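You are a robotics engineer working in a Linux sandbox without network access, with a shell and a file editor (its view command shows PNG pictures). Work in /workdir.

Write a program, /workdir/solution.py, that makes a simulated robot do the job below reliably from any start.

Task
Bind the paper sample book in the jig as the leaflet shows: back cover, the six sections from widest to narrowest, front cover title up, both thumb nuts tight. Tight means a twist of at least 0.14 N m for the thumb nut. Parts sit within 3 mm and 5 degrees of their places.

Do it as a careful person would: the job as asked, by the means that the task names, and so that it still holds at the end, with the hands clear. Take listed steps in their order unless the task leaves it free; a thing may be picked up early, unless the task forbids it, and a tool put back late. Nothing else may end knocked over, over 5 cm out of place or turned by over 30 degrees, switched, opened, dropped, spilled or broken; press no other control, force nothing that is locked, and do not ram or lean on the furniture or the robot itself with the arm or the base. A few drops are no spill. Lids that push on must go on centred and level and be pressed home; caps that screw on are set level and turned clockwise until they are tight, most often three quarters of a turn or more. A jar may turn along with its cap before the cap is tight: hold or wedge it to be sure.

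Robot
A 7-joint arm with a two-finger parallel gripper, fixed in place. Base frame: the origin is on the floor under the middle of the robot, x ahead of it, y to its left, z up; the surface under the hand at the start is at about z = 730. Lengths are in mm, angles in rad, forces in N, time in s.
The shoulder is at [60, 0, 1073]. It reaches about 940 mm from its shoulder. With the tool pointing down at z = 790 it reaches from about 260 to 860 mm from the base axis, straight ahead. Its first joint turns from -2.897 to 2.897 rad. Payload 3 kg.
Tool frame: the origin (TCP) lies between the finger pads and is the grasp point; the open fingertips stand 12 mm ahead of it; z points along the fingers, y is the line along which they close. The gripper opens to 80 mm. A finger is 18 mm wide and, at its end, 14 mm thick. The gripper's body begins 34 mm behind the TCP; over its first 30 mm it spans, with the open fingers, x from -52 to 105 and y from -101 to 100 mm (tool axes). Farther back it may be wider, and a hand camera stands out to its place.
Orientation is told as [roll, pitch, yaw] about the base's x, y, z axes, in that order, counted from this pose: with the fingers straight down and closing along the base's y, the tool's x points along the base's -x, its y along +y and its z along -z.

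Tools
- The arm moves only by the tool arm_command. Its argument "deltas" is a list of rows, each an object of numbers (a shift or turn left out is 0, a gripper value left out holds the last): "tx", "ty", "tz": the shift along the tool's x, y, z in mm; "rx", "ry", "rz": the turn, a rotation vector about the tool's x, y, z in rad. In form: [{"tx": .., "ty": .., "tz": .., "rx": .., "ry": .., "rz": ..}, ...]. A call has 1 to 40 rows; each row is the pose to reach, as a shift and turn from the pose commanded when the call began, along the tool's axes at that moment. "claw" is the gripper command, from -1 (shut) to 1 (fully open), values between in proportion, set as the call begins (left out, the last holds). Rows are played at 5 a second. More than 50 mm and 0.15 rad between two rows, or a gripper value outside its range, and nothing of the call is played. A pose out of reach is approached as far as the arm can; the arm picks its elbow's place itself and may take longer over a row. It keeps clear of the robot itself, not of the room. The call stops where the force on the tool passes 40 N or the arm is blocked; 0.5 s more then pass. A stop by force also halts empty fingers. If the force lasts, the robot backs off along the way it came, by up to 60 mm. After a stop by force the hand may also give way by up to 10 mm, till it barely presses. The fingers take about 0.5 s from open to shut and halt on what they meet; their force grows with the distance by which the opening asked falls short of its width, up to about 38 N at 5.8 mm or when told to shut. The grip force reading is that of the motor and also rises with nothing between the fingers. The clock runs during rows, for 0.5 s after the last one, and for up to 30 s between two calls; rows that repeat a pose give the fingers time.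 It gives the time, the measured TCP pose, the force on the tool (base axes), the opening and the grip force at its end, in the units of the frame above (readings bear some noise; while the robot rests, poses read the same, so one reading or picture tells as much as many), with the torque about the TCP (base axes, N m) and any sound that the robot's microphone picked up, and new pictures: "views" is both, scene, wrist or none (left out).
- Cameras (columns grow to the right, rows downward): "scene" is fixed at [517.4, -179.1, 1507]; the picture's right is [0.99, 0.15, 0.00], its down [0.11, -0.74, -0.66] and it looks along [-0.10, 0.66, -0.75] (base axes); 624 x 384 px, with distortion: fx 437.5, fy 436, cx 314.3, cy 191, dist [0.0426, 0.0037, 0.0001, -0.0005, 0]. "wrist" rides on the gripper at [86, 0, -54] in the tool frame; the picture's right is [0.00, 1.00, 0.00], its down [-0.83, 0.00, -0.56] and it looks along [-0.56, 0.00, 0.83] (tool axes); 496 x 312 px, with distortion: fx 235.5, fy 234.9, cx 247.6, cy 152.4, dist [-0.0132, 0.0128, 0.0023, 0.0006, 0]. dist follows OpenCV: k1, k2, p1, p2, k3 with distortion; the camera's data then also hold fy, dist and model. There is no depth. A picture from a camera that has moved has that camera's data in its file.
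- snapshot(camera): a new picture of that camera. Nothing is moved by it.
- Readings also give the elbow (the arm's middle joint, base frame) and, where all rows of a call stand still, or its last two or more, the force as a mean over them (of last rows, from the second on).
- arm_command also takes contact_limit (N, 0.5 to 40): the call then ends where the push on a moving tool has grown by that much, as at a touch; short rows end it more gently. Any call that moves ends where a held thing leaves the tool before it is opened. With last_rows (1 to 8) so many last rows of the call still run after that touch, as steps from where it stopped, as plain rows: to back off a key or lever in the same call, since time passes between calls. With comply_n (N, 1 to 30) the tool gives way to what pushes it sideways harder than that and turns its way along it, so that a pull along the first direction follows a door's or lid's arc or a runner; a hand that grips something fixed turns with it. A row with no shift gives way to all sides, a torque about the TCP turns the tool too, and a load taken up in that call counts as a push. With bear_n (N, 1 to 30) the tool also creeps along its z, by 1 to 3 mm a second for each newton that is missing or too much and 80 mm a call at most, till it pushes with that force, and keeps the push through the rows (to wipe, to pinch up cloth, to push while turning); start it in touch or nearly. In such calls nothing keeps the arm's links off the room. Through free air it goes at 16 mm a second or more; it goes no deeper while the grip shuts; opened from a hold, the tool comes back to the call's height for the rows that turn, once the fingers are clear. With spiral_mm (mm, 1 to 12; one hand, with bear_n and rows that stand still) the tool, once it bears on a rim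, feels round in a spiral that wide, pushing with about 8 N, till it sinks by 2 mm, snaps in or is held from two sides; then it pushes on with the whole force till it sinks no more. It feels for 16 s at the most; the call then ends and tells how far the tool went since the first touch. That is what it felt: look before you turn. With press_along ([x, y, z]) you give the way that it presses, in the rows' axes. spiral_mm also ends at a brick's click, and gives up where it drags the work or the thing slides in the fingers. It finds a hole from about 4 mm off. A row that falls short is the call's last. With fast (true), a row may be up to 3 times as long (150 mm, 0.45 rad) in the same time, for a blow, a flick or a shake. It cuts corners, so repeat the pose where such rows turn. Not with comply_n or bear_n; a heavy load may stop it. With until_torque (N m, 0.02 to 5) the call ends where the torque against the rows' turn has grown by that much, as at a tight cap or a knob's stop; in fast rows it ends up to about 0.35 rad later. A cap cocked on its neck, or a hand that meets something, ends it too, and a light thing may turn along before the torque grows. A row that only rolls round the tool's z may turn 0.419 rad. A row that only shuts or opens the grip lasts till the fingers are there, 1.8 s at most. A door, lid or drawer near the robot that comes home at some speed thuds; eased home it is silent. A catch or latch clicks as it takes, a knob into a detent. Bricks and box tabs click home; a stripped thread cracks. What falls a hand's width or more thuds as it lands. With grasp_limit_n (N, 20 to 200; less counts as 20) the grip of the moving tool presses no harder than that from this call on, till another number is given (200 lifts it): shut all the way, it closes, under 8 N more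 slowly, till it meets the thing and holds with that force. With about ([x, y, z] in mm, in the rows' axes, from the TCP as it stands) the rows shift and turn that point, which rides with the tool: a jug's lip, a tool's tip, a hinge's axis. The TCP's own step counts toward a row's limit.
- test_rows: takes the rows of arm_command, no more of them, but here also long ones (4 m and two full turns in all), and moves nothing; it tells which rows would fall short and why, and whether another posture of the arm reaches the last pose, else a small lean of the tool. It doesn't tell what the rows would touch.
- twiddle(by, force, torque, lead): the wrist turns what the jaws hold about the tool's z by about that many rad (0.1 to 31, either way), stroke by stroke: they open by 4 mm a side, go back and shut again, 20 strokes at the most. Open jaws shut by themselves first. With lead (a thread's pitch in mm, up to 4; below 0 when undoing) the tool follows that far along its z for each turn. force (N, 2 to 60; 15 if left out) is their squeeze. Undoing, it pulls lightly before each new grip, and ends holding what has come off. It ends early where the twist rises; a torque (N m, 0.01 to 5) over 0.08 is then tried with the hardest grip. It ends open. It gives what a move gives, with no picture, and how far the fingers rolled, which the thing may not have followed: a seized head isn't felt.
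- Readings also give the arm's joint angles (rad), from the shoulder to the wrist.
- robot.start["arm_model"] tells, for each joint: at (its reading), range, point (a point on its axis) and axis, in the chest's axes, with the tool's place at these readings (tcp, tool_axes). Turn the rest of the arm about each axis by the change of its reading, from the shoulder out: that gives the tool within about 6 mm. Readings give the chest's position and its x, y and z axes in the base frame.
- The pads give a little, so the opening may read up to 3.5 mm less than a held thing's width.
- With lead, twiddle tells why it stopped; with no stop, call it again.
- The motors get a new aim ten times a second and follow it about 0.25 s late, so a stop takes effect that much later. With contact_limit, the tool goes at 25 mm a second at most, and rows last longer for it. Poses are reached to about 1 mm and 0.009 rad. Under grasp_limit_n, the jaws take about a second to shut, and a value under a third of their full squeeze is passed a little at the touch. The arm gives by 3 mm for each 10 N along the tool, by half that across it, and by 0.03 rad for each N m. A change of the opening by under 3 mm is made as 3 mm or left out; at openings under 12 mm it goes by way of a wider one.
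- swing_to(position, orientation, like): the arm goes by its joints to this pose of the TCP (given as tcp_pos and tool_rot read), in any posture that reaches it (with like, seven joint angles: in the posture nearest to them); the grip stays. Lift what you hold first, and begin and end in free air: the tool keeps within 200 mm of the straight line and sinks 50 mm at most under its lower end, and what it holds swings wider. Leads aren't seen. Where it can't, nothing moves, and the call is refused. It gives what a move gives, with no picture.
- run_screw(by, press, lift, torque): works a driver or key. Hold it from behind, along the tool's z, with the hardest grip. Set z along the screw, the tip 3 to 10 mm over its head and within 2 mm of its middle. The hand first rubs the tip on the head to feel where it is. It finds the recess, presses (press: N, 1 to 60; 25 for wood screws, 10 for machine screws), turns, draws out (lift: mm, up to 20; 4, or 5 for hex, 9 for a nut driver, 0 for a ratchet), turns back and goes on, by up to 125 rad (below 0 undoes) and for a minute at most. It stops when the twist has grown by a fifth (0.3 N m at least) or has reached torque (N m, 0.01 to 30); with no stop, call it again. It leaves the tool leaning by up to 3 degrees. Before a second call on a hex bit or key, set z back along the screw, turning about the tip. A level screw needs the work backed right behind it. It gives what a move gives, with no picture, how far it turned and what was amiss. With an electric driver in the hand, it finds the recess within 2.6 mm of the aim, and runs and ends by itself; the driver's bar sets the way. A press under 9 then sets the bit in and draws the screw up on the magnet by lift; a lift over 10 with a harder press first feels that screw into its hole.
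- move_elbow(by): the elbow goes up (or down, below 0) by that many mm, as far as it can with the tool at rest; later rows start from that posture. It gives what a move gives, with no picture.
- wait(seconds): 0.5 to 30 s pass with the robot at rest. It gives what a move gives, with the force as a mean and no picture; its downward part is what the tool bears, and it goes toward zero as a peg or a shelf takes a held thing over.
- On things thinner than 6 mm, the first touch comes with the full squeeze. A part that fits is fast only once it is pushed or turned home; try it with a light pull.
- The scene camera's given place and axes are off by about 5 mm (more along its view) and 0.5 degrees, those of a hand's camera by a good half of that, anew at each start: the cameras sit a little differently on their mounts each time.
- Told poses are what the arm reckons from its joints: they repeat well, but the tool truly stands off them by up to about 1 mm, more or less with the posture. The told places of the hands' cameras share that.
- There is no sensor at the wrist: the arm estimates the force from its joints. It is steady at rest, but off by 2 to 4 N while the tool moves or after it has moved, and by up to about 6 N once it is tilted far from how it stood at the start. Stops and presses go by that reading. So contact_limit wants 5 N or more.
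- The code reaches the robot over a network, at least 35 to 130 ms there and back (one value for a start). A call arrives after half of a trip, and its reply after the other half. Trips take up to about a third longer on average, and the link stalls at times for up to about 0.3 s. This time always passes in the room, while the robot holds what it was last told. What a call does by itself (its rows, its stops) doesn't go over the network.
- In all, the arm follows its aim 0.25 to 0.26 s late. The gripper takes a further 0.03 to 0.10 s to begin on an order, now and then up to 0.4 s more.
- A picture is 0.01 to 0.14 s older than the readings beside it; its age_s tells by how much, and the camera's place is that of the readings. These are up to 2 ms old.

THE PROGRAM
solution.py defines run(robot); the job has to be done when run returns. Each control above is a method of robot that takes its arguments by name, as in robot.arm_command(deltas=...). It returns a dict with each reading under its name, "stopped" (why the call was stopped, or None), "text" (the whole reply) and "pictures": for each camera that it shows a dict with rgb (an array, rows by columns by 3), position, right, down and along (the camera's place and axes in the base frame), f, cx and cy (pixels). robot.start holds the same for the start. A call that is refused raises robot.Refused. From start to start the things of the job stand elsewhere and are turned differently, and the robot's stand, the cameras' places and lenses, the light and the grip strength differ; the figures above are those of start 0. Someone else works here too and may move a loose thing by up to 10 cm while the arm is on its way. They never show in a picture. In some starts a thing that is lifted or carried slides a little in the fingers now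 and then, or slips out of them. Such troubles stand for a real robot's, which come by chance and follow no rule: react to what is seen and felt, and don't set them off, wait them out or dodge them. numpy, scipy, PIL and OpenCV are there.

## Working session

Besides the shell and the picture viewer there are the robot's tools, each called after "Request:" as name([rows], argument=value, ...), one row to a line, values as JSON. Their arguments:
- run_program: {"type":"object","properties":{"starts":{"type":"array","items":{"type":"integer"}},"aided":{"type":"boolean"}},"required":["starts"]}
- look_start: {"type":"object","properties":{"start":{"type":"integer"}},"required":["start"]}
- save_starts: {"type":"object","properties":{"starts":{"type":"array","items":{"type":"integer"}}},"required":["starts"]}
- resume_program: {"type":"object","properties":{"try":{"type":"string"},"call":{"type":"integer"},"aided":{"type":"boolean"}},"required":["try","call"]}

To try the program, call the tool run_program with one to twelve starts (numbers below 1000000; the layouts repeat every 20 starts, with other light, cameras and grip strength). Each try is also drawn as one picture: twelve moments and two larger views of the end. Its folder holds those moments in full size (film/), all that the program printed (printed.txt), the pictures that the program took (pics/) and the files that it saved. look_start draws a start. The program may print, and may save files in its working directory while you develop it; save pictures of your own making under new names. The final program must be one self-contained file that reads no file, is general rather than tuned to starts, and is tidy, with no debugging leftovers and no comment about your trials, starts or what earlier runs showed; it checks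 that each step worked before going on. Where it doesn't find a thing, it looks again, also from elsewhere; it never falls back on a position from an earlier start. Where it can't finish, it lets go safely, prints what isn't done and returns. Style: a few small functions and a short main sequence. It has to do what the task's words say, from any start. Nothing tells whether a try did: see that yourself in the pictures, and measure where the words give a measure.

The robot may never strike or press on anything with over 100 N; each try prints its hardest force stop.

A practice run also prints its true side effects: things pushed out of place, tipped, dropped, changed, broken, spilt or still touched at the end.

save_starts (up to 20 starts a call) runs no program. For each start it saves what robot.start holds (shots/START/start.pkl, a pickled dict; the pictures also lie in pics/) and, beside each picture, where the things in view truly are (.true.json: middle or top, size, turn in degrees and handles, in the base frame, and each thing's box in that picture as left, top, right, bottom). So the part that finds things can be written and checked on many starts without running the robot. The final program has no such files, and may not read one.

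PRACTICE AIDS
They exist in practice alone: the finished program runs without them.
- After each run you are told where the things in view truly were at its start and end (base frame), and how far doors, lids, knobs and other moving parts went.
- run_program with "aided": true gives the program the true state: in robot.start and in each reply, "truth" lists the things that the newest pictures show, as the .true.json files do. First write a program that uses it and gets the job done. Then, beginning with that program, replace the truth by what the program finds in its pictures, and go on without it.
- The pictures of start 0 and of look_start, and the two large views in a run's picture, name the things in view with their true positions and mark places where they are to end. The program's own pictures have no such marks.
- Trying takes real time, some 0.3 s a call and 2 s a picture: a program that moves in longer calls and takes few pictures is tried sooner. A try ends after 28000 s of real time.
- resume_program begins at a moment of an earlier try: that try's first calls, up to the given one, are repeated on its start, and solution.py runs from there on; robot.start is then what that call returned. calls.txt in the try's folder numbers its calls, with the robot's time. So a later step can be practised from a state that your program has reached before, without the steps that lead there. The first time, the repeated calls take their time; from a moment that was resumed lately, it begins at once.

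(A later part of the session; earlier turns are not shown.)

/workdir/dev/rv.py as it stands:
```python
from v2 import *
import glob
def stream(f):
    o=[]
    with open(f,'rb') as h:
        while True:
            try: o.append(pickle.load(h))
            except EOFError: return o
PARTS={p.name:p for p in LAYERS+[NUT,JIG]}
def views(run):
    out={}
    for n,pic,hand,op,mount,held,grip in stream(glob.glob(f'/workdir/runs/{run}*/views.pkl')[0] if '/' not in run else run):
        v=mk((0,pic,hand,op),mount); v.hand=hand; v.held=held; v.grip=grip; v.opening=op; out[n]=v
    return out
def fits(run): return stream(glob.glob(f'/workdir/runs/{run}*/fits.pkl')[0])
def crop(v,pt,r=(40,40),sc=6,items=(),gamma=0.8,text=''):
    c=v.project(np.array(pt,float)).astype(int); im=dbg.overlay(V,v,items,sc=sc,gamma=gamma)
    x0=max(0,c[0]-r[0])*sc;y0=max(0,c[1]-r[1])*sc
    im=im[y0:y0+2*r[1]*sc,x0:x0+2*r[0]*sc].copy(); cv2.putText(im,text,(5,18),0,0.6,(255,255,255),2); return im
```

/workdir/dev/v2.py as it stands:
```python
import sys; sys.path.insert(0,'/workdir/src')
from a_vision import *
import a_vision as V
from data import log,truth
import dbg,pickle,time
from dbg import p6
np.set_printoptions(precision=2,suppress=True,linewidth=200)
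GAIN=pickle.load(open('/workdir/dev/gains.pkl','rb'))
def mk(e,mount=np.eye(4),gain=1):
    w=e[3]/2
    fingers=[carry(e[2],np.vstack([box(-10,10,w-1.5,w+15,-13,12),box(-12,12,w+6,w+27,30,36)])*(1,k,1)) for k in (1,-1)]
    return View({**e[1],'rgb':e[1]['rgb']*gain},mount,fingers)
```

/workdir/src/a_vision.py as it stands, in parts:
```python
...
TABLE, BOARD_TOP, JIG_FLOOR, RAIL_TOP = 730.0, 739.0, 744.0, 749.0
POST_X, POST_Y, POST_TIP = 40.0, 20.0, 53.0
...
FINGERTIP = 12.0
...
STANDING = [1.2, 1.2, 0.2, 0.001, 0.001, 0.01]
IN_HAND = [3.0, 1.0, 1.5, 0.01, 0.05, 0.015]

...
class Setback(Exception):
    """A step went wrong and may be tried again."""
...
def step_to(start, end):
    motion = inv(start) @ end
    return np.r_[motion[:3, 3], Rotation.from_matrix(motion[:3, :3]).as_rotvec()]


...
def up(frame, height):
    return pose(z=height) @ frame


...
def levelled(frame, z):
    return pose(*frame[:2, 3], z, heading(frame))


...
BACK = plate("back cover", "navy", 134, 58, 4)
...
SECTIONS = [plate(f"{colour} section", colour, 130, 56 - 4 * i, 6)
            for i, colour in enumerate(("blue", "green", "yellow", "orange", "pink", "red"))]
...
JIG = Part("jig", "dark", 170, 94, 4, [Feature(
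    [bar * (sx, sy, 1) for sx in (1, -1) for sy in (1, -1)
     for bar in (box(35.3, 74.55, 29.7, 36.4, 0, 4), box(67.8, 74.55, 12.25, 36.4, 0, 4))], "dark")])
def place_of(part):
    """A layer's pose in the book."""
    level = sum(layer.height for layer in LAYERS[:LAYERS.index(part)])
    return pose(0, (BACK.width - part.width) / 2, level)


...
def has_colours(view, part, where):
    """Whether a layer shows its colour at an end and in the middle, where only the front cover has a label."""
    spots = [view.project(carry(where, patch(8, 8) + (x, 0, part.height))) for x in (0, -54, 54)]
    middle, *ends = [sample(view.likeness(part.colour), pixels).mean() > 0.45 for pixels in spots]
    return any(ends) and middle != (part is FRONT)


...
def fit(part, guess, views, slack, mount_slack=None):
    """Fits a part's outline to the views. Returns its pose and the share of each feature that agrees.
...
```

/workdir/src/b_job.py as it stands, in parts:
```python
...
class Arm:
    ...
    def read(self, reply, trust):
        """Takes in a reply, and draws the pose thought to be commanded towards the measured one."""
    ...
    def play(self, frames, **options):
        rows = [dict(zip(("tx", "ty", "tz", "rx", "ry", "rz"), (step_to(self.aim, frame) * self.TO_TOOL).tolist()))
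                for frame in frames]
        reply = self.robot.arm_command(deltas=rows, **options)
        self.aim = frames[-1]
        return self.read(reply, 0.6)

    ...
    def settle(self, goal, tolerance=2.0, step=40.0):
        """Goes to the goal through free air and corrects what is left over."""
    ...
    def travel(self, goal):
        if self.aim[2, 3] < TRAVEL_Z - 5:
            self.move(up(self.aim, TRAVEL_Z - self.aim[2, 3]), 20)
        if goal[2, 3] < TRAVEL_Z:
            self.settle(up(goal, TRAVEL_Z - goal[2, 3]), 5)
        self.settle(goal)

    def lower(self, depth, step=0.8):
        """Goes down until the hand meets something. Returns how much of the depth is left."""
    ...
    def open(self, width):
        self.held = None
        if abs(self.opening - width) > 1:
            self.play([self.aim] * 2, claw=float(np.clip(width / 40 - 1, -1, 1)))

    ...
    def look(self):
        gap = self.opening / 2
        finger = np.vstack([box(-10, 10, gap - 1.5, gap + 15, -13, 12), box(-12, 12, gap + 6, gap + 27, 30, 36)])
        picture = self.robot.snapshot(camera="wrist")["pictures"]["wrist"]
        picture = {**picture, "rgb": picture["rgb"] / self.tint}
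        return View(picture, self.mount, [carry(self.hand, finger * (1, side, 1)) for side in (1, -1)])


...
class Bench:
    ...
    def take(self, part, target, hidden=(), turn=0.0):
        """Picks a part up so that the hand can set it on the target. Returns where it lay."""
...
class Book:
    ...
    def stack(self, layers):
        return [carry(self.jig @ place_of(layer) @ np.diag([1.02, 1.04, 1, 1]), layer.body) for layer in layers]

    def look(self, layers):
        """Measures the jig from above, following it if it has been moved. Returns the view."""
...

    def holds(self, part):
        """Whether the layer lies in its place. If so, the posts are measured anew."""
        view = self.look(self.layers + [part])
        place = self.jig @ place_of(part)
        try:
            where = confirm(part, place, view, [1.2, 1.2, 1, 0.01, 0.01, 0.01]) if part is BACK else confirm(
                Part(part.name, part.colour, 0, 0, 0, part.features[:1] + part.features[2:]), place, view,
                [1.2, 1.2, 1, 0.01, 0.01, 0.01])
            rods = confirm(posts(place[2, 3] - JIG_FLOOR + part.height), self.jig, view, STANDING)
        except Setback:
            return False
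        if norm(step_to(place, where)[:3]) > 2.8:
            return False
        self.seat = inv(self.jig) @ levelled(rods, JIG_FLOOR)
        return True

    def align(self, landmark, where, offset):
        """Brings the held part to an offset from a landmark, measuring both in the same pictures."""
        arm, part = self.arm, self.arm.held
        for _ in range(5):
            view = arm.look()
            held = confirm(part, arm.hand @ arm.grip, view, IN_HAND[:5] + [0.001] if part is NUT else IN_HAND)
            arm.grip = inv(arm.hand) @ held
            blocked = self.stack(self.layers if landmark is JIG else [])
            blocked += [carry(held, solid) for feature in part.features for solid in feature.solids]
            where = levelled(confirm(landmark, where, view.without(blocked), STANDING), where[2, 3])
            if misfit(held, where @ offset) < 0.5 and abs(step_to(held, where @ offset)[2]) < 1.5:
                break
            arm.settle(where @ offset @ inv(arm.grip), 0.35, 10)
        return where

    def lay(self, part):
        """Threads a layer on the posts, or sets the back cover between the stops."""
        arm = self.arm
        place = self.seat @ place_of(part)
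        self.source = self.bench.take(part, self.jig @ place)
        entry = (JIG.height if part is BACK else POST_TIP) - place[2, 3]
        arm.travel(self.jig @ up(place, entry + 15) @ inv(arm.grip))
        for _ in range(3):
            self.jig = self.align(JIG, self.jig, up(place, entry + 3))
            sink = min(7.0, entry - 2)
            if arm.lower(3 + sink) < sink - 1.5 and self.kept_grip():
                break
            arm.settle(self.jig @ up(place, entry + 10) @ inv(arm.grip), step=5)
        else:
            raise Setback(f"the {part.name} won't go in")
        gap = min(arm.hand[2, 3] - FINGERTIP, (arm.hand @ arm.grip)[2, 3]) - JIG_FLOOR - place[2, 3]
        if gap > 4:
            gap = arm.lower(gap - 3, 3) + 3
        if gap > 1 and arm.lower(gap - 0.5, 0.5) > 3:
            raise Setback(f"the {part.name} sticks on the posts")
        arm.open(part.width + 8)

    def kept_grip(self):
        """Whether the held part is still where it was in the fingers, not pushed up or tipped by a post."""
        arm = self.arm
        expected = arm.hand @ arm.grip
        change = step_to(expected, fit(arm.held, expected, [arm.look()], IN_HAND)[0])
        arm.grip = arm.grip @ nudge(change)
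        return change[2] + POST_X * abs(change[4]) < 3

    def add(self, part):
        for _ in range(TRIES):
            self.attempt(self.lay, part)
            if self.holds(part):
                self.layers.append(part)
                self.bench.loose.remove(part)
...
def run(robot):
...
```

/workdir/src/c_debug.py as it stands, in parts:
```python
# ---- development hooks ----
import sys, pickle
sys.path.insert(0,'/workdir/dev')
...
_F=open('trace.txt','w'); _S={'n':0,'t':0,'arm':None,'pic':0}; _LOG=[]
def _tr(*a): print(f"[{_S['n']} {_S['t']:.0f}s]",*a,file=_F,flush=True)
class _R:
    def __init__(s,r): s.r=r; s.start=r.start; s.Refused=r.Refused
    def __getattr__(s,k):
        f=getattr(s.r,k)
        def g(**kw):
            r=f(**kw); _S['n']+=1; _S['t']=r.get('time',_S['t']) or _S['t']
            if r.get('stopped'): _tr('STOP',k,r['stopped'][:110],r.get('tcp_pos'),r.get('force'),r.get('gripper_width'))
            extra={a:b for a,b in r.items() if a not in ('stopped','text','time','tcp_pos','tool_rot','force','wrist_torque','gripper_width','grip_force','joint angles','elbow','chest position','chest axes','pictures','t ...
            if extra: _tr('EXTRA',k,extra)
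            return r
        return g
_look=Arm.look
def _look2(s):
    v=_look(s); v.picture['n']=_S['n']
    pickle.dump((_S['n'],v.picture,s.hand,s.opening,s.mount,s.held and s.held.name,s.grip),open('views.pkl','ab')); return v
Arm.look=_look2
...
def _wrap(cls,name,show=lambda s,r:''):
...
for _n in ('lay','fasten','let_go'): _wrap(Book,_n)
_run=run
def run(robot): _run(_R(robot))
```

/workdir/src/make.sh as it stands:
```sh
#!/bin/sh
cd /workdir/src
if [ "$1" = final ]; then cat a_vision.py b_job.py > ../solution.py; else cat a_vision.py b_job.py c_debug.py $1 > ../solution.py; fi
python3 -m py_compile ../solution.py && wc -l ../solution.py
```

```bash
cd /workdir/src; python3 - <<'E'
s=open('b_job.py').read()
old=s[s.index('    def holds(self, part):'):s.index('    def align(')]
new='''    def holds(self, part):
        """Whether the layer lies in its place."""
        view = self.look(self.layers + [part])
        place = self.jig @ place_of(part)
        where, support = fit(part, place, [view], SEATED)
        if support[0] < 0.6 or norm(step_to(place, where)[:3]) > 2.8 or not has_colours(view, part, where):
            return False
        if part is BACK:
            self.seat = inv(self.jig) @ levelled(fit(part, place, [view], STANDING)[0], JIG_FLOOR)
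        return True

'''
s=s.replace(old,new)
old=s[s.index('    def lay(self, part):'):s.index('    def kept_grip(')]
new='''    def lay(self, part):
        """Threads a layer on the posts, or sets the back cover between the stops."""
        arm = self.arm
        place = self.seat @ place_of(part)
        self.source = self.bench.take(part, self.jig @ place, self.stack(self.layers))
        entry = levelled(place, JIG.height if part is BACK else POST_TIP)
        arm.travel(self.jig @ up(entry, 15) @ inv(arm.grip))
        for _ in range(3):
            self.jig = self.align(JIG, self.jig, up(entry, 3))
            if self.sink(JIG_FLOOR + entry[2, 3], JIG_FLOOR + place[2, 3]):
                arm.open(part.width + 8)
                return
            arm.settle(self.jig @ up(entry, 10) @ inv(arm.grip), step=5)
        raise Setback(f"the {part.name} won't go in")

    def sink(self, entry, level):
        """Lowers the held layer past the entry's height until it, or a fingertip, is just over the level."""
        arm = self.arm

        def gap():
            return min(arm.hand[2, 3] - FINGERTIP, (arm.hand @ arm.grip)[2, 3]) - level

        caught = arm.lower(min(16, gap() - 0.5)) > 1.5
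        if not self.kept_grip() or (arm.hand @ arm.grip)[2, 3] > entry - 1:
            return False
        if caught and gap() > 2:  # on the shoulder under the posts' threads
            arm.play([arm.aim] * 2, bear_n=7, spiral_mm=2)
            arm.aim = arm.hand
        if gap() > 4:
            arm.lower(gap() - 3, 3)
        if 1 < gap() < 5:
            arm.lower(gap() - 0.5, 0.5)
        return gap() < 2.5

'''
s=s.replace(old,new)
open('b_job.py','w').write(s)
s=open('a_vision.py').read()
s=s.replace("IN_HAND = [","SEATED = [1.2, 1.2, 1.0, 0.01, 0.01, 0.01]\nIN_HAND = [")
open('a_vision.py','w').write(s)
s=open('c_debug.py').read()
s=s.replace("import sys, pickle","import sys, pickle, time\n_T0=time.time(); _TRUE={}")
s=s.replace('''print(f"[{_S['n']} {_S['t']:.0f}s]"''','''print(f"[{_S['n']} {_S['t']:.0f}s {(time.time()-_T0)/60:.1f}m]"''')
s=s.replace('''            if extra: _tr('EXTRA',k,extra)
''','''            if extra: _tr('EXTRA',k,extra)
            if 'spiral_mm' in kw or k=='twiddle': _tr('TEXT',r['text'][:420].replace('\\n',' | '))
            if k=='snapshot': _truth(r.get('truth') or [])
''')
s=s.replace('''class _R:''','''def _truth(items):
    _S['truth']=items
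    for t in items:
        key=(tuple(t['centre']),t['yaw'],t['tilt']); olds=_TRUE.setdefault(t['name'],[])
        same=lambda o: norm(np.subtract(o[0],key[0]))<1.8 and abs(o[1]-key[1])<1.5 and abs(o[2]-key[2])<1.5
        if not any(same(o) for o in olds[-(3 if 'nut' in t['name'] else 1):]):
            if olds: _tr('    TRUE',t['name'],*key)
            olds.append(key)
class _R:''')
s=s.replace("pickle.dump((_S['n'],v.picture,s.hand,s.opening,s.mount,s.held and s.held.name,s.grip)","pickle.dump((_S['n'],{**v.picture,'rgb':(v.picture['rgb']*s.tint).round().astype(np.uint8),'tint':s.tint,'truth':_S.get('truth')},s.hand,s.opening,s.mount,s.held and s.held.name,s.grip)")
s=s.replace("_run=run\ndef run(robot): _run(_R(robot))","_wrap(Book,'sink',lambda s,r:f'{r}')\n_run=run\ndef run(robot): _truth(robot.start.get('truth') or []); _run(_R(robot))")
open('c_debug.py','w').write(s)
s=open('../dev/rv.py').read()
s=s.replace("mk((0,pic,hand,op),mount)","mk((0,pic,hand,op),mount,1/pic.get('tint',1))")
open('../dev/rv.py','w').write(s)
E
./make.sh; cd ../dev; cat > t.py <<'E'
from rv import *
Vs=views('011'); F=fits('011')
for n,p in ((40,BACK),(67,SECTIONS[0]),(146,SECTIONS[1]),(146,SECTIONS[0]),(173,SECTIONS[2])):
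    v=Vs[n]; jig=levelled([f for f in F if f[0]==n][0][3],744); pl=jig@place_of(p)
    for sl in (SEATED,STANDING):
        w,s=fit(p,pl,[v],sl); print(n,p.name,step_to(pl,w),s,has_colours(v,p,w))
E
python3 t.py; grep -n "twiddle\|TEXT\|stopped" ../runs/006_start0/printed.txt | cut -c1-400 | head -20
```

```text
951 ../solution.py
40 back cover [ 0.    0.24 -1.53 -0.    0.   -0.  ] [0.84 0.77] True
40 back cover [ 0.3   0.3  -0.13 -0.   -0.   -0.  ] [0.78 0.73] True
67 blue section [ 0.25 -0.32 -0.58  0.   -0.    0.  ] [0.9  0.83] True
67 blue section [ 0.33 -0.34 -0.16 -0.   -0.    0.  ] [0.89 0.83] True
146 green section [ 0.66 -1.65  1.1  -0.   -0.    0.  ] [0.77 0.23] False
146 green section [ 0.59 -1.54  0.06 -0.    0.    0.  ] [0.68 0.27] False
146 blue section [ 0.49 -0.17 -0.96 -0.   -0.   -0.  ] [0.94 0.85] True
146 blue section [ 0.65 -0.21 -0.19 -0.   -0.   -0.  ] [0.92 0.75] True
173 yellow section [ 1.72 -0.97 -2.31  0.01  0.02 -0.  ] [0.88 0.48] True
173 yellow section [ 1.9  -0.6  -0.11  0.   -0.    0.  ] [0.66 0.44] True
11:   STOP stopped in row 16: the force on the tool changed by as much as was asked; the commanded pose now lies on the row's line, as far along as the tool got
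28:{'stopped': None, 'time': 307.4, 'tcp_pos': [393.9, 547.4, 806.5], 'tool_rot': [-0.003, 0.007, -0.349], 'force': [-1.7, 0.2, -0.3], 'mean force': [-1.73, 0.3, -0.21], 'wrist_torque': [0.0, -0.22, -0.12], 'gripper_width': 29.8, 'grip_force': 0.0, 'joint angles': [1.105, 0.66, -0.086, 1.843, 0.098, 0.648, 1.307], 'elbow': [182.9, 228.0, 1271.8], 'chest position': [-0.1, 0.0, 1072.8], 'chest axes'
45:{'stopped': None, 'time': 353.9, 'tcp_pos': [393.9, 547.3, 805.7], 'tool_rot': [0.009, 0.003, 0.208], 'force': [-0.9, 0.6, -1.0], 'mean force': [-0.92, 0.65, -1.01], 'wrist_torque': [-0.12, -0.14, -0.01], 'gripper_width': 29.8, 'grip_force': 0.0, 'joint angles': [0.969, 0.658, 0.054, 1.85, -0.044, 0.63, 0.841], 'elbow': [203.0, 216.0, 1272.8], 'chest position': [-0.1, 0.0, 1072.8], 'chest axes'
62:{'stopped': None, 'time': 399.9, 'tcp_pos': [393.8, 548.1, 804.1], 'tool_rot': [0.011, -0.003, 0.775], 'force': [-0.7, -0.6, -1.3], 'mean force': [-0.64, -0.63, -1.34], 'wrist_torque': [-0.08, -0.14, -0.06], 'gripper_width': 29.8, 'grip_force': 0.1, 'joint angles': [0.817, 0.675, 0.215, 1.845, -0.208, 0.637, 0.377], 'elbow': [226.0, 202.1, 1268.9], 'chest position': [-0.1, 0.0, 1072.8], 'chest 
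80:stopped: the twist at the wrist rose to the torque asked for
81:{'stopped': 'the twist at the wrist rose to the torque asked for', 'time': 413.9, 'tcp_pos': [393.9, 547.7, 803.9], 'tool_rot': [0.0, 0.014, -1.042], 'force': [-1.0, -0.1, 1.4], 'mean force': [-0.93, -0.18, 1.41], 'wrist_torque': [0.03, -0.2, -0.05], 'gripper_width': 29.8, 'grip_force': 0.1, 'joint angles': [1.147, 0.667, -0.129, 1.848, 0.155, 0.632, 1.96], 'elbow': [176.0, 231.8, 1271.0], 'che
90:   STOP stopped in row 17: the force on the tool changed by as much as was asked; the commanded pose now lies on the row's line, as far along as the tool got
107:{'stopped': None, 'time': 480.7, 'tcp_pos': [443.0, 484.3, 806.7], 'tool_rot': [0.003, 0.001, -0.342], 'force': [-0.7, -1.2, -0.2], 'mean force': [-0.73, -1.17, -0.28], 'wrist_torque': [0.1, -0.11, -0.1], 'gripper_width': 29.8, 'grip_force': 0.0, 'joint angles': [1.014, 0.606, -0.113, 1.95, 0.119, 0.59, 1.164], 'elbow': [198.0, 205.1, 1285.8], 'chest position': [-0.1, 0.0, 1072.8], 'chest axes
124:{'stopped': None, 'time': 527.4, 'tcp_pos': [443.3, 484.7, 805.7], 'tool_rot': [0.009, -0.004, 0.217], 'force': [-2.0, -1.3, 0.3], 'mean force': [-2.05, -1.38, 0.23], 'wrist_torque': [0.06, -0.31, -0.06], 'gripper_width': 29.8, 'grip_force': 0.0, 'joint angles': [0.873, 0.604, 0.03, 1.953, -0.023, 0.578, 0.698], 'elbow': [217.1, 191.1, 1286.0], 'chest position': [-0.1, 0.0, 1072.8], 'chest axe
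141:{'stopped': None, 'time': 574.2, 'tcp_pos': [443.4, 484.2, 804.4], 'tool_rot': [0.018, -0.017, 0.785], 'force': [0.9, -0.1, -0.8], 'mean force': [0.6, -0.16, -0.69], 'wrist_torque': [-0.01, -0.08, -0.05], 'gripper_width': 29.8, 'grip_force': 0.1, 'joint angles': [0.703, 0.614, 0.194, 1.96, -0.18, 0.565, 0.229], 'elbow': [239.1, 172.9, 1284.9], 'chest position': [-0.1, 0.0, 1072.8], 'chest axes
159:stopped: the twist at the wrist rose to the torque asked for
160:{'stopped': 'the twist at the wrist rose to the torque asked for', 'time': 591.0, 'tcp_pos': [443.3, 483.6, 803.9], 'tool_rot': [0.014, 0.009, -0.52], 'force': [0.9, -0.7, -0.8], 'mean force': [0.84, -0.63, -0.85], 'wrist_torque': [0.01, -0.02, -0.07], 'gripper_width': 29.8, 'grip_force': 0.0, 'joint angles': [0.953, 0.606, -0.054, 1.957, 0.079, 0.567, 1.365], 'elbow': [206.9, 199.1, 1286.0], 
```

Request:
run_program(starts=[1,2,3,4], aided=true)

```text
start 1: the program ran to its end; ended at 697 s after 508 calls; force stops 0; side effects: none; picture: runs/012_start1/film.png
truly, at the start (base frame, mm): binding jig middle [402.0, 579.0, 739.0], turned 50.0 degrees; back cover middle [125.0, 661.0, 775.0], turned -52.0 degrees; blue paper section middle [590.0, 387.0, 752.0], turned -50.0 degrees; green paper section middle [311.0, 805.0, 752.0], turned -52.0 degrees; yellow paper section middle [192.0, 713.0, 752.0], turned -52.0 degrees; orange paper section middle [479.0, 293.0, 752.0], turned -50.0 degrees; pink paper section middle [651.0, 439.0, 752.0], turned -50.0 degrees; red paper section middle [251.0, 758.0, 752.0], turned -52.0 degrees; front cover middle [532.0, 338.0, 751.0], turned -50.0 degrees; thumb nut middle [260.0, 644.0, 745.0], turned -52.0 degrees; thumb nut middle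 [487.0, 425.0, 745.0], turned -50.0 degrees; left paper board middle [229.0, 716.0, 739.0], turned -52.0 degrees
truly, at the end (base frame, mm): binding jig middle [402.0, 579.0, 739.0], turned 50.0 degrees; back cover middle [402.0, 579.0, 770.0], turned -130.0 degrees; blue paper section middle [404.0, 579.0, 751.0], turned -130.0 degrees; green paper section middle [405.0, 577.0, 757.0], turned -130.0 degrees; yellow paper section middle [406.0, 577.0, 763.0], turned -130.0 degrees; orange paper section middle [408.0, 574.0, 769.0], turned -130.0 degrees; pink paper section middle [409.0, 574.0, 775.0], turned -130.0 degrees; red paper section middle [411.0, 572.0, 781.0], turned -130.0 degrees; front cover middle [412.0, 571.0, 786.0], turned -130.0 degrees; thumb nut middle [541.0, 520.0, 740.0], turned -107.0 degrees; thumb nut middle [559.0, 538.0, 740.0], turned -33.0 degrees; right paper board middle [551.0, 379.0, 739.0], turned -49.0 degrees
Setback: the yellow section has moved
Setback: the nut doesn't come tight
Setback: the nut doesn't come tight
Not done: the thumb nut can't be found

start 2: the program ran to its end; ended at 382 s after 293 calls; force stops 0; side effects: none; picture: runs/012_start2/film.png
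truly, at the start (base frame, mm): binding jig middle [495.0, 537.0, 739.0], turned -45.0 degrees; back cover middle [226.0, 655.0, 775.0], turned -54.0 degrees; blue paper section middle [692.0, 362.0, 752.0], turned -50.0 degrees; green paper section middle [417.0, 792.0, 752.0], turned -54.0 degrees; yellow paper section middle [295.0, 704.0, 752.0], turned -54.0 degrees; orange paper section middle [580.0, 269.0, 752.0], turned -50.0 degrees; pink paper section middle [754.0, 413.0, 752.0], turned -50.0 degrees; red paper section middle [355.0, 747.0, 752.0], turned -54.0 degrees; front cover middle [634.0, 313.0, 751.0], turned -50.0 degrees; thumb nut middle [372.0, 633.0, 745.0], turned -85.0 degrees; thumb nut middle [589.0, 401.0, 745.0], turned -50.0 degrees; right paper board middle [653.0, 356.0, 739.0], turned -50.0 degrees
truly, at the end (base frame, mm): binding jig middle [495.0, 537.0, 739.0], turned -45.0 degrees; back cover middle [495.0, 537.0, 770.0], turned -45.0 degrees; blue paper section middle [496.0, 537.0, 751.0], turned -45.0 degrees; green paper section middle [498.0, 539.0, 757.0], turned -45.0 degrees; yellow paper section middle [497.0, 540.0, 763.0], turned -45.0 degrees; orange paper section middle [500.0, 542.0, 769.0], turned -45.0 degrees; pink paper section middle [501.0, 544.0, 775.0], turned -44.0 degrees; red paper section middle [275.0, 690.0, 752.0], turned -54.0 degrees; front cover middle [634.0, 313.0, 751.0], turned -50.0 degrees; thumb nut middle [372.0, 633.0, 745.0], turned -85.0 degrees; thumb nut middle [589.0, 401.0, 745.0], turned -50.0 degrees; right paper board middle [653.0, 356.0, 739.0], turned -50.0 degrees
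Not done: the pink section can't be found

start 3: the program ran to its end; ended at 897 s after 508 calls; force stops 0; side effects: none; picture: runs/012_start3/film.png
truly, at the start (base frame, mm): binding jig middle [438.0, 438.0, 739.0], turned 50.0 degrees; back cover middle [182.0, 554.0, 775.0], turned -37.0 degrees; blue paper section middle [641.0, 290.0, 752.0], turned -43.0 degrees; green paper section middle [324.0, 741.0, 752.0], turned -37.0 degrees; yellow paper section middle [233.0, 622.0, 752.0], turned -37.0 degrees; orange paper section middle [541.0, 183.0, 752.0], turned -43.0 degrees; pink paper section middle [695.0, 348.0, 752.0], turned -43.0 degrees; red paper section middle [278.0, 680.0, 752.0], turned -37.0 degrees; front cover middle [589.0, 234.0, 751.0], turned -43.0 degrees; thumb nut middle [316.0, 572.0, 745.0], turned -37.0 degrees; thumb nut middle [534.0, 316.0, 745.0], turned -43.0 degrees; left paper board middle [268.0, 634.0, 739.0], turned -37.0 degrees
truly, at the end (base frame, mm): binding jig middle [439.0, 438.0, 739.0], turned 50.0 degrees; back cover middle [439.0, 439.0, 770.0], turned -130.0 degrees; blue paper section middle [440.0, 438.0, 751.0], turned -130.0 degrees; green paper section middle [441.0, 436.0, 757.0], turned -130.0 degrees; yellow paper section middle [442.0, 435.0, 763.0], turned -130.0 degrees; orange paper section middle [444.0, 434.0, 769.0], turned -130.0 degrees; pink paper section middle [446.0, 432.0, 775.0], turned -130.0 degrees; red paper section middle [447.0, 432.0, 781.0], turned -130.0 degrees; front cover middle [449.0, 431.0, 786.0], turned -130.0 degrees; thumb nut middle [428.0, 395.0, 794.0], turned -149.0 degrees; thumb nut middle [480.0, 456.0, 794.0], turned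 -149.0 degrees; right paper board middle [603.0, 279.0, 739.0], turned -43.0 degrees; left paper board middle [268.0, 634.0, 739.0], turned -37.0 degrees; sample book leaflet middle [626.0, 668.0, 863.0], turned -45.0 degrees
Not done: the thumb nut can't be found

start 4: the program ran to its end; ended at 1016 s after 554 calls; force stops 0; side effects: none; picture: runs/012_start4/film.png
truly, at the start (base frame, mm): binding jig middle [318.0, 573.0, 739.0], turned -45.0 degrees; back cover middle [65.0, 665.0, 775.0], turned -43.0 degrees; blue paper section middle [516.0, 416.0, 752.0], turned -50.0 degrees; green paper section middle [226.0, 836.0, 752.0], turned -43.0 degrees; yellow paper section middle [123.0, 727.0, 752.0], turned -43.0 degrees; orange paper section middle [404.0, 322.0, 752.0], turned -50.0 degrees; pink paper section middle [577.0, 467.0, 752.0], turned -50.0 degrees; red paper section middle [174.0, 781.0, 752.0], turned -43.0 degrees; front cover middle [458.0, 367.0, 751.0], turned -50.0 degrees; thumb nut middle [200.0, 669.0, 745.0], turned -43.0 degrees; thumb nut middle [413.0, 454.0, 745.0], turned -50.0 degrees; right paper board middle [477.0, 409.0, 739.0], turned -50.0 degrees
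truly, at the end (base frame, mm): binding jig middle [318.0, 573.0, 739.0], turned -45.0 degrees; back cover middle [318.0, 573.0, 770.0], turned -45.0 degrees; blue paper section middle [319.0, 573.0, 751.0], turned -45.0 degrees; green paper section middle [321.0, 575.0, 757.0], turned -46.0 degrees; yellow paper section middle [322.0, 576.0, 763.0], turned -46.0 degrees; orange paper section middle [323.0, 577.0, 769.0], turned -46.0 degrees; pink paper section middle [324.0, 579.0, 775.0], turned -45.0 degrees; red paper section middle [325.0, 580.0, 781.0], turned -45.0 degrees; front cover middle [327.0, 581.0, 786.0], turned -46.0 degrees; thumb nut middle [360.0, 559.0, 794.0], turned -98.0 degrees; thumb nut middle [304.0, 615.0, 794.0], turned 173.0 degrees; sample book leaflet middle [500.0, 774.0, 863.0], turned -45.0 degrees; left paper board middle [159.0, 736.0, 739.0], turned -43.0 degrees; right paper board middle [477.0, 409.0, 739.0], turned -50.0 degrees
Setback: the back cover won't go in
Setback: the thumb nut can't be seen where it should be
Setback: the thumb nut can't be seen where it should be
The book is bound.
```

```bash
cd /workdir/runs; ls -d 012*; for s in 1 2 3 4; do echo == $s; grep -c . 012_start$s/trace.txt; tail -1 012_start$s/trace.txt | cut -c1-100; done; grep -v "fit \|recognise\|-> align\|align jig\|^\S* \S* \S* \(take\|find\|holds\|sink\)" 012_start1/trace.txt | cut -c1-210 | head -190
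```

```text
012_start1
012_start2
012_start3
012_start4
== 1
446
[507 696s 44.7m] let_go
== 2
250
[292 380s 22.1m] let_go
== 3
428
[507 895s 78.8m] let_go
== 4
456
[553 1014s 84.8m]   fit thumb nut [359.09 557.88 787.52 r-0.00 p0.00 y-44.95] d [ 0.24  0.33 -0.48 -
[0 0s 0.0m]     TRUE thumb nut (487.0, 425.0, 745.0) -50.0 0
[0 0s 0.0m] overview
[2 3s 0.1m]   -> overview [561.48 650.35 730.00 r0.00 p0.00 y-43.92]
[2 3s 0.1m] calibrate
[11 19s 0.9m]   -> calibrate [2.27 -2.55 -1.13 r-0.12 p-0.34 y-0.23]
[11 19s 0.9m] overview
[14 26s 1.2m]   -> overview [569.23 651.35 730.00 r0.00 p0.00 y-39.41]
[14 26s 1.2m] lay back cover
[22 38s 1.8m]   -> lower 14 2 left 0.1 z 758.9
[23 40s 1.9m]   -> close_on back cover 57.1 [0.63 0.72 -11.40 r-0.02 p-0.70 y179.92]
[27 45s 2.3m]     TRUE back cover (400.0, 577.0, 792.0) -131.0 0
[34 50s 2.6m]     TRUE back cover (403.0, 579.0, 779.0) -130.0 1
[49 63s 3.4m]   -> lower 5.7 left -0.6 z 755.9
[50 63s 3.4m]     TRUE back cover (402.0, 579.0, 773.0) -130.0 0
[50 63s 3.4m]   -> sink 748.0 744.0 True
[55 68s 3.7m]     TRUE back cover (402.0, 579.0, 770.0) -130.0 0
[55 68s 3.7m]   -> holds back cover True seat [0.06 -0.06 0.00 r0.00 p0.00 y0.21]
[55 68s 3.7m] lay blue section
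[63 81s 4.3m]   -> lower 14 2 left -0.2 z 758.0
[64 82s 4.4m]   -> close_on blue section 55.3 [-0.46 -0.03 -10.05 r-0.22 p-0.23 y179.96]
[68 87s 4.7m]     TRUE blue paper section (401.0, 578.0, 816.0) -130.0 0
[70 89s 4.8m]     TRUE blue paper section (403.0, 578.0, 804.0) -130.0 0
[72 94s 5.2m]   -> lower 16 left -1.4 z 792.3
[73 94s 5.2m]     TRUE blue paper section (403.0, 578.0, 786.0) -130.0 0
[74 97s 5.4m]   -> lower 29.3 3 left 0.3 z 763.3
[75 99s 5.5m]   -> lower 2.8 0.5 left 0.8 z 761.3
[75 99s 5.5m]   -> sink 797.0 748.0 True
[80 104s 5.6m]     TRUE blue paper section (404.0, 578.0, 751.0) -130.0 0
[80 104s 5.6m]   -> holds blue section True seat [0.06 -0.06 0.00 r0.00 p0.00 y0.21]
[80 104s 5.6m] lay green section
[86 110s 5.9m] draw yellow section 67
[93 123s 6.4m]   -> lower 20 4 left -0.2 z 773.8
[94 126s 6.6m] STOP arm_command stopped in row 11: the force on the tool changed by as much as was asked; the commanded pose now lies on the r [181.6, 704.9, 769.1] [-1.1, -0.7, 2.4] 50.2
[95 128s 6.8m] STOP arm_command stopped in row 5: the force on the tool changed by as much as was asked; the commanded pose now lies on the ro [181.5, 704.9, 769.1] [-0.7, -0.7, 2.2] 50.2
[95 128s 6.8m]   -> lower 10 left 5.3 z 769.1
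[97 132s 7.1m] draw red section 71
[101 136s 7.3m]     TRUE yellow paper section (140.0, 673.0, 752.0) -52.0 0
[103 138s 7.4m]   -> lower 20 4 left 0.3 z 773.9
[104 141s 7.6m] STOP arm_command stopped in row 11: the force on the tool changed by as much as was asked; the commanded pose now lies on the r [244.4, 753.7, 769.1] [-0.5, 0.9, 2.8] 50.2
[105 143s 7.8m] STOP arm_command stopped in row 4: the force on the tool changed by as much as was asked; the commanded pose now lies on the ro [244.7, 753.2, 769.1] [-0.8, 0.9, 2.3] 50.2
[105 143s 7.8m]   -> lower 10 left 5.2 z 769.1
[107 147s 8.1m] draw green section 75
[111 151s 8.3m]     TRUE red paper section (195.0, 715.0, 752.0) -54.0 0
[113 154s 8.5m]   -> lower 20 4 left 0.4 z 773.6
[114 157s 8.7m] STOP arm_command stopped in row 12: the force on the tool changed by as much as was asked; the commanded pose now lies on the r [297.9, 795.7, 769.0] [-1.5, -0.1, 2.5] 50.2
[115 158s 8.8m] STOP arm_command stopped in row 4: the force on the tool changed by as much as was asked; the commanded pose now lies on the ro [297.8, 795.7, 769.0] [-1.3, -0.2, 2.5] 50.2
[115 158s 8.8m]   -> lower 10 left 5.4 z 769.0
[122 171s 9.6m]     TRUE green paper section (253.0, 759.0, 752.0) -53.0 0
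[128 180s 10.0m]   -> lower 14 2 left -0.5 z 757.7
[129 182s 10.1m]   -> close_on green section 51.3 [0.11 -0.34 -10.04 r-0.08 p-0.32 y179.80]
[133 187s 10.4m]     TRUE green paper section (403.0, 577.0, 816.0) -129.0 0
[140 192s 10.8m]     TRUE green paper section (405.0, 577.0, 804.0) -131.0 0
[159 210s 12.0m]   -> lower 16 left 0.2 z 794.7
[160 210s 12.1m]     TRUE green paper section (405.0, 577.0, 789.0) -130.0 1
[161 213s 12.2m]   -> lower 25.7 3 left -0.6 z 768.4
[162 214s 12.3m]   -> lower 1.9 0.5 left 0.3 z 766.8
[162 214s 12.3m]   -> sink 797.0 754.0 True
[167 219s 12.6m]     TRUE green paper section (405.0, 577.0, 757.0) -130.0 0
[167 219s 12.6m]   -> holds green section True seat [0.06 -0.06 0.00 r0.00 p0.00 y0.21]
[167 219s 12.6m] lay yellow section
[169 221s 12.7m] draw yellow section 9
[174 230s 13.1m]   !! in draw the yellow section has moved
[174 230s 13.1m]   !! in take the yellow section has moved
[174 230s 13.1m]   !! in lay the yellow section has moved
[174 230s 13.1m] let_go
[180 241s 13.5m]   -> holds yellow section False seat [0.06 -0.06 0.00 r0.00 p0.00 y0.21]
[180 241s 13.5m] lay yellow section
[189 253s 14.0m]   -> lower 14 2 left -0.1 z 757.6
[190 254s 14.1m]   -> close_on yellow section 47.3 [0.47 -0.02 -9.89 r0.18 p-0.18 y-179.88]
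[194 259s 14.5m]     TRUE yellow paper section (405.0, 575.0, 817.0) -130.0 0
[201 264s 14.8m]     TRUE yellow paper section (406.0, 576.0, 804.0) -130.0 1
[203 270s 15.2m]   -> lower 16 left -0.1 z 793.7
[204 270s 15.2m]     TRUE yellow paper section (406.0, 576.0, 788.0) -130.0 1
[205 272s 15.4m]   -> lower 18.7 3 left 0.7 z 775.7
[206 274s 15.5m]   -> lower 3.2 0.5 left -0.6 z 771.9
[206 274s 15.5m]   -> sink 797.0 760.0 True
[211 279s 15.7m]     TRUE yellow paper section (406.0, 576.0, 763.0) -130.0 0
[211 279s 15.7m]   -> holds yellow section True seat [0.06 -0.06 0.00 r0.00 p0.00 y0.21]
[211 279s 15.7m] lay orange section
[211 279s 15.7m] overview 0.0
[213 282s 15.9m]   -> overview 0.0 [565.02 649.52 730.00 r0.00 p0.00 y-41.99]
[213 282s 15.9m] overview 0.5
[215 285s 16.0m]   -> overview 0.5 [565.02 649.52 730.00 r0.00 p0.00 y-41.99]
[215 285s 16.0m] overview -0.5
[217 289s 16.2m]   -> overview -0.5 [559.33 641.78 730.00 r0.00 p0.00 y-44.64]
[225 303s 16.6m]   -> lower 14 2 left -0.6 z 758.3
[226 304s 16.7m]   -> close_on orange section 43.4 [0.27 0.15 -10.12 r-0.11 p-0.08 y179.80]
[230 310s 17.1m]     TRUE orange paper section (406.0, 574.0, 816.0) -130.0 0
[237 315s 17.5m]     TRUE orange paper section (408.0, 574.0, 805.0) -130.0 1
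[239 321s 17.9m]   -> lower 16 left -0.7 z 794.4
[240 321s 17.9m]     TRUE orange paper section (408.0, 574.0, 788.0) -130.0 1
[241 322s 18.1m]   -> lower 13.4 3 left -0.3 z 780.7
[242 324s 18.2m]   -> lower 2.2 0.5 left 0.0 z 778.5
[242 324s 18.2m]   -> sink 797.0 766.0 True
[247 329s 18.4m]     TRUE orange paper section (408.0, 574.0, 769.0) -130.0 0
[247 329s 18.4m]   -> holds orange section True seat [0.06 -0.06 0.00 r0.00 p0.00 y0.21]
[247 329s 18.4m] lay pink section
[249 331s 18.6m] draw pink section 11
[256 345s 19.3m]   -> lower 20 4 left 0.9 z 775.1
[257 348s 19.4m] STOP arm_command stopped in row 12: the force on the tool changed by as much as was asked; the commanded pose now lies on the r [643.2, 433.2, 769.5] [-0.8, -2.2, 1.7] 50.0
[258 350s 19.6m] STOP arm_command stopped in row 6: the force on the tool changed by as much as was asked; the commanded pose now lies on the ro [643.2, 433.1, 769.5] [-1.0, -1.5, 1.7] 50.0
[258 350s 19.6m]   -> lower 10 left 4.4 z 769.5
[265 362s 20.2m]     TRUE pink paper section (644.0, 433.0, 752.0) -50.0 0
[271 372s 20.7m]   -> lower 14 2 left -0.5 z 757.0
[272 374s 20.8m]   -> close_on pink section 39.3 [-0.15 0.28 -9.67 r-0.30 p-0.16 y179.87]
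[276 379s 21.2m]     TRUE pink paper section (408.0, 573.0, 816.0) -130.0 0
[278 380s 21.3m]     TRUE pink paper section (409.0, 573.0, 804.0) -130.0 0
[280 386s 21.7m]   -> lower 16 left 0.0 z 793.4
[281 386s 21.7m]     TRUE pink paper section (410.0, 573.0, 788.0) -130.0 0
[282 387s 21.8m]   -> lower 6.4 3 left 0.5 z 787.5
[283 389s 21.9m]   -> lower 3.0 0.5 left -0.1 z 784.4
[283 389s 21.9m]   -> sink 797.0 772.0 True
[288 394s 22.1m]     TRUE pink paper section (409.0, 573.0, 775.0) -130.0 0
[288 394s 22.1m]   -> holds pink section True seat [0.06 -0.06 0.00 r0.00 p0.00 y0.21]
[288 394s 22.1m] lay red section
[296 405s 22.7m]   -> lower 14 2 left -0.5 z 757.1
[297 406s 22.8m]   -> close_on red section 35.4 [0.30 0.06 -9.48 r0.01 p-0.15 y-179.79]
[301 412s 23.2m]     TRUE red paper section (409.0, 572.0, 816.0) -130.0 1
[306 415s 23.4m]     TRUE red paper section (411.0, 571.0, 805.0) -130.0 1
[312 424s 24.1m]   -> lower 16 left 0.4 z 793.7
[313 424s 24.1m]     TRUE red paper section (411.0, 572.0, 788.0) -130.0 1
[314 426s 24.3m]   -> lower 3.2 0.5 left -0.1 z 790.4
[314 426s 24.3m]   -> sink 797.0 778.0 True
[319 431s 24.6m]     TRUE red paper section (411.0, 572.0, 781.0) -130.0 0
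[319 431s 24.6m]   -> holds red section True seat [0.06 -0.06 0.00 r0.00 p0.00 y0.21]
[319 431s 24.6m] lay front cover
[327 444s 25.3m]   -> lower 14 2 left 0.0 z 758.7
[328 446s 25.4m]   -> close_on front cover 30.9 [-0.22 -0.11 -10.95 r-0.14 p-0.29 y179.85]
[332 451s 25.8m]     TRUE front cover (411.0, 570.0, 815.0) -130.0 0
[339 456s 26.4m]     TRUE front cover (412.0, 571.0, 803.0) -130.0 0
[342 462s 26.7m]   -> lower 14.2 left 0.3 z 796.8
[343 462s 26.7m]     TRUE front cover (413.0, 570.0, 789.0) -130.0 0
[343 462s 26.7m]   -> sink 797.0 784.0 True
[348 466s 26.8m]     TRUE front cover (413.0, 570.0, 786.0) -130.0 0
[348 466s 26.8m]   -> holds front cover True seat [0.06 -0.06 0.00 r0.00 p0.00 y0.21]
[348 466s 26.8m] fasten -40.0
[356 479s 27.4m]   -> lower 14 2 left -0.4 z 753.5
[357 480s 27.6m]   -> close_on thumb nut 18.5 [-0.18 0.02 -14.38 r0.00 p-0.11 y179.84]
[360 486s 28.1m] align posts
[361 486s 28.1m]     TRUE thumb nut (442.0, 597.0, 818.0) -130.0 0
[364 488s 28.3m]     TRUE thumb nut (443.0, 595.0, 807.0) -130.0 1
[371 493s 28.8m]     TRUE thumb nut (260.0, 644.0, 745.0) -52.0 0
[379 502s 29.8m] STOP arm_command stopped in row 17: the force on the tool changed by as much as was asked; the commanded pose now lies on the r [443.0, 593.8, 811.2] [-0.3, -0.7, 1.4] 18.5
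[380 504s 30.3m] STOP arm_command stopped in row 7: the force on the tool changed by as much as was asked; the commanded pose now lies on the ro [443.1, 593.9, 811.2] [-0.3, -0.7, 1.5] 18.5
[380 504s 30.3m]   -> lower 10 0.5 left 5.3 z 811.2
[381 506s 30.4m] align posts
[382 506s 30.5m]     TRUE thumb nut (441.0, 594.0, 815.0) -130.0 0
[386 512s 31.3m] STOP arm_command stopped in row 18: the force on the tool changed by as much as was asked; the commanded pose now lies on the r [442.6, 593.7, 811.3] [-1.9, -0.3, 1.4] 18.5
[387 514s 31.7m] STOP arm_command stopped in row 7: the force on the tool changed by as much as was asked; the commanded pose now lies on the ro [442.7, 593.8, 811.3] [-1.7, -0.3, 1.5] 18.5
[387 514s 31.7m]   -> lower 10 0.5 left 5.3 z 811.3
[388 515s 31.8m] align posts
[393 521s 32.6m] STOP arm_command stopped in row 16: the force on the tool changed by as much as was asked; the commanded pose now lies on the r [443.2, 594.1, 811.1] [-1.3, 0.6, 1.0] 18.5
[394 524s 33.1m] STOP arm_command stopped in row 9: the force on the tool changed by as much as was asked; the commanded pose now lies on the ro [443.2, 594.1, 811.1] [-1.3, 0.6, 1.2] 18.5
[394 524s 33.1m]   -> lower 10 0.5 left 4.8 z 811.1
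[395 543s 34.9m] STOP twiddle the grip shut on nothing [442.8, 595.2, 809.1] [-1.3, -0.5, 0.0] 0.0
[395 543s 34.9m] EXTRA twiddle {'fingers rolled': 1.92, 'strokes': 2}
[395 543s 34.9m] TEXT time: 542.8 | tcp_pos: [442.8, 595.2, 809.1] | tool_rot: [0.01, 0.0, 2.094] | force: [-1.3, -0.5, 0.0] | mean force: [-1.3, -0.49, -0.04] | wrist_torque: [-0.02, -0.12, 0.16] | gripper_wid
[397 546s 35.1m] STOP twiddle the jaws are shut, and hold nothing [441.6, 596.0, 809.1] [-0.5, -0.4, -0.8] 0.0
[397 546s 35.1m] EXTRA twiddle {'fingers rolled': 0.0, 'strokes': 0}
[397 546s 35.1m] TEXT time: 545.7 | tcp_pos: [441.6, 596.0, 809.1] | tool_rot: [0.002, 0.002, 2.094] | force: [-0.5, -0.4, -0.8] | mean force: [-0.52, -0.4, -0.78] | wrist_torque: [-0.01, -0.04, 0.08] | gripper
[404 553s 35.4m] STOP twiddle the jaws are shut, and hold nothing [441.8, 596.7, 809.2] [-0.9, 0.1, -0.8] 0.0
[404 553s 35.4m] EXTRA twiddle {'fingers rolled': 0.0, 'strokes': 0}
[404 553s 35.4m] TEXT time: 552.7 | tcp_pos: [441.8, 596.7, 809.2] | tool_rot: [0.0, -0.007, 2.094] | force: [-0.9, 0.1, -0.8] | mean force: [-0.82, 0.18, -0.81] | wrist_torque: [-0.02, -0.16, -0.02] | gripper_
[406 556s 35.5m] STOP twiddle the jaws are shut, and hold nothing [441.8, 596.8, 809.3] [-1.1, 0.1, -0.4] 0.0
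[406 556s 35.5m] EXTRA twiddle {'fingers rolled': 0.0, 'strokes': 0}
[406 556s 35.5m] TEXT time: 555.6 | tcp_pos: [441.8, 596.8, 809.3] | tool_rot: [0.002, 0.002, 2.095] | force: [-1.1, 0.1, -0.4] | mean force: [-1.09, 0.16, -0.5] | wrist_torque: [0.04, -0.21, 0.0] | gripper_wid
[409 559s 35.7m] STOP twiddle the jaws are shut, and hold nothing [441.6, 596.7, 809.2] [-1.3, -0.5, 0.0] 0.0
[409 559s 35.7m] EXTRA twiddle {'fingers rolled': 0.0, 'strokes': 0}
[409 559s 35.7m] TEXT time: 559.4 | tcp_pos: [441.6, 596.7, 809.2] | tool_rot: [0.002, 0.002, 2.095] | force: [-1.3, -0.5, 0.0] | mean force: [-1.34, -0.49, -0.03] | wrist_torque: [0.09, -0.24, -0.01] | gripper
[412 563s 35.9m] STOP twiddle the jaws are shut, and hold nothing [441.4, 596.0, 809.0] [-1.7, 0.2, 0.4] 0.0
[412 563s 35.9m] EXTRA twiddle {'fingers rolled': 0.0, 'strokes': 0}
[412 563s 35.9m] TEXT time: 563.1 | tcp_pos: [441.4, 596.0, 809.0] | tool_rot: [-0.003, -0.002, 2.094] | force: [-1.7, 0.2, 0.4] | mean force: [-1.7, 0.16, 0.36] | wrist_torque: [0.02, -0.25, -0.04] | gripper_w
[416 568s 36.1m] STOP twiddle the jaws are shut, and hold nothing [441.5, 596.4, 809.3] [-1.0, -0.5, -0.3] 0.0
[416 568s 36.1m] EXTRA twiddle {'fingers rolled': 0.0, 'strokes': 0}
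[416 568s 36.1m] TEXT time: 567.7 | tcp_pos: [441.5, 596.4, 809.3] | tool_rot: [-0.002, 0.007, 2.094] | force: [-1.0, -0.5, -0.3] | mean force: [-1.03, -0.53, -0.26] | wrist_torque: [0.1, -0.18, -0.08] | grippe
[417 568s 36.2m] let_go
[422 575s 36.5m]     TRUE thumb nut (559.0, 538.0, 740.0) -33.0 90
[428 582s 36.8m] overview 0.0
[430 584s 36.9m]   -> overview 0.0 [567.69 652.59 730.00 r0.00 p0.00 y-40.06]
[440 601s 37.5m]   -> lower 14 2 left -0.8 z 752.8
[441 603s 37.6m]   -> close_on thumb nut 19.0 [0.00 -0.75 -13.89 r0.23 p0.29 y-179.87]
[445 612s 38.3m] align posts
[446 612s 38.3m]     TRUE thumb nut (442.0, 597.0, 819.0) 133.0 0
[452 616s 38.7m]     TRUE thumb nut (443.0, 595.0, 807.0) 133.0 0
[471 632s 40.2m] STOP arm_command stopped in row 13: the force on the tool changed by as much as was asked; the commanded pose now lies on the r [442.4, 593.6, 810.7] [-1.2, 1.3, 0.7] 19.0
[472 634s 40.6m] STOP arm_command stopped in row 7: the force on the tool changed by as much as was asked; the commanded pose now lies on the ro [442.3, 593.6, 810.7] [-1.4, 1.2, 1.2] 19.0
[472 634s 40.6m]   -> lower 10 0.5 left 4.8 z 810.7
[473 653s 42.5m] STOP twiddle the grip shut on nothing [442.1, 593.9, 808.1] [-0.7, 0.9, -0.2] 0.0
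[473 653s 42.5m] EXTRA twiddle {'fingers rolled': 1.92, 'strokes': 2}
[473 653s 42.5m] TEXT time: 653.4 | tcp_pos: [442.1, 593.9, 808.1] | tool_rot: [0.026, 0.002, 2.089] | force: [-0.7, 0.9, -0.2] | mean force: [-0.68, 0.8, -0.18] | wrist_torque: [-0.04, 0.01, 0.17] | gripper_wi
```

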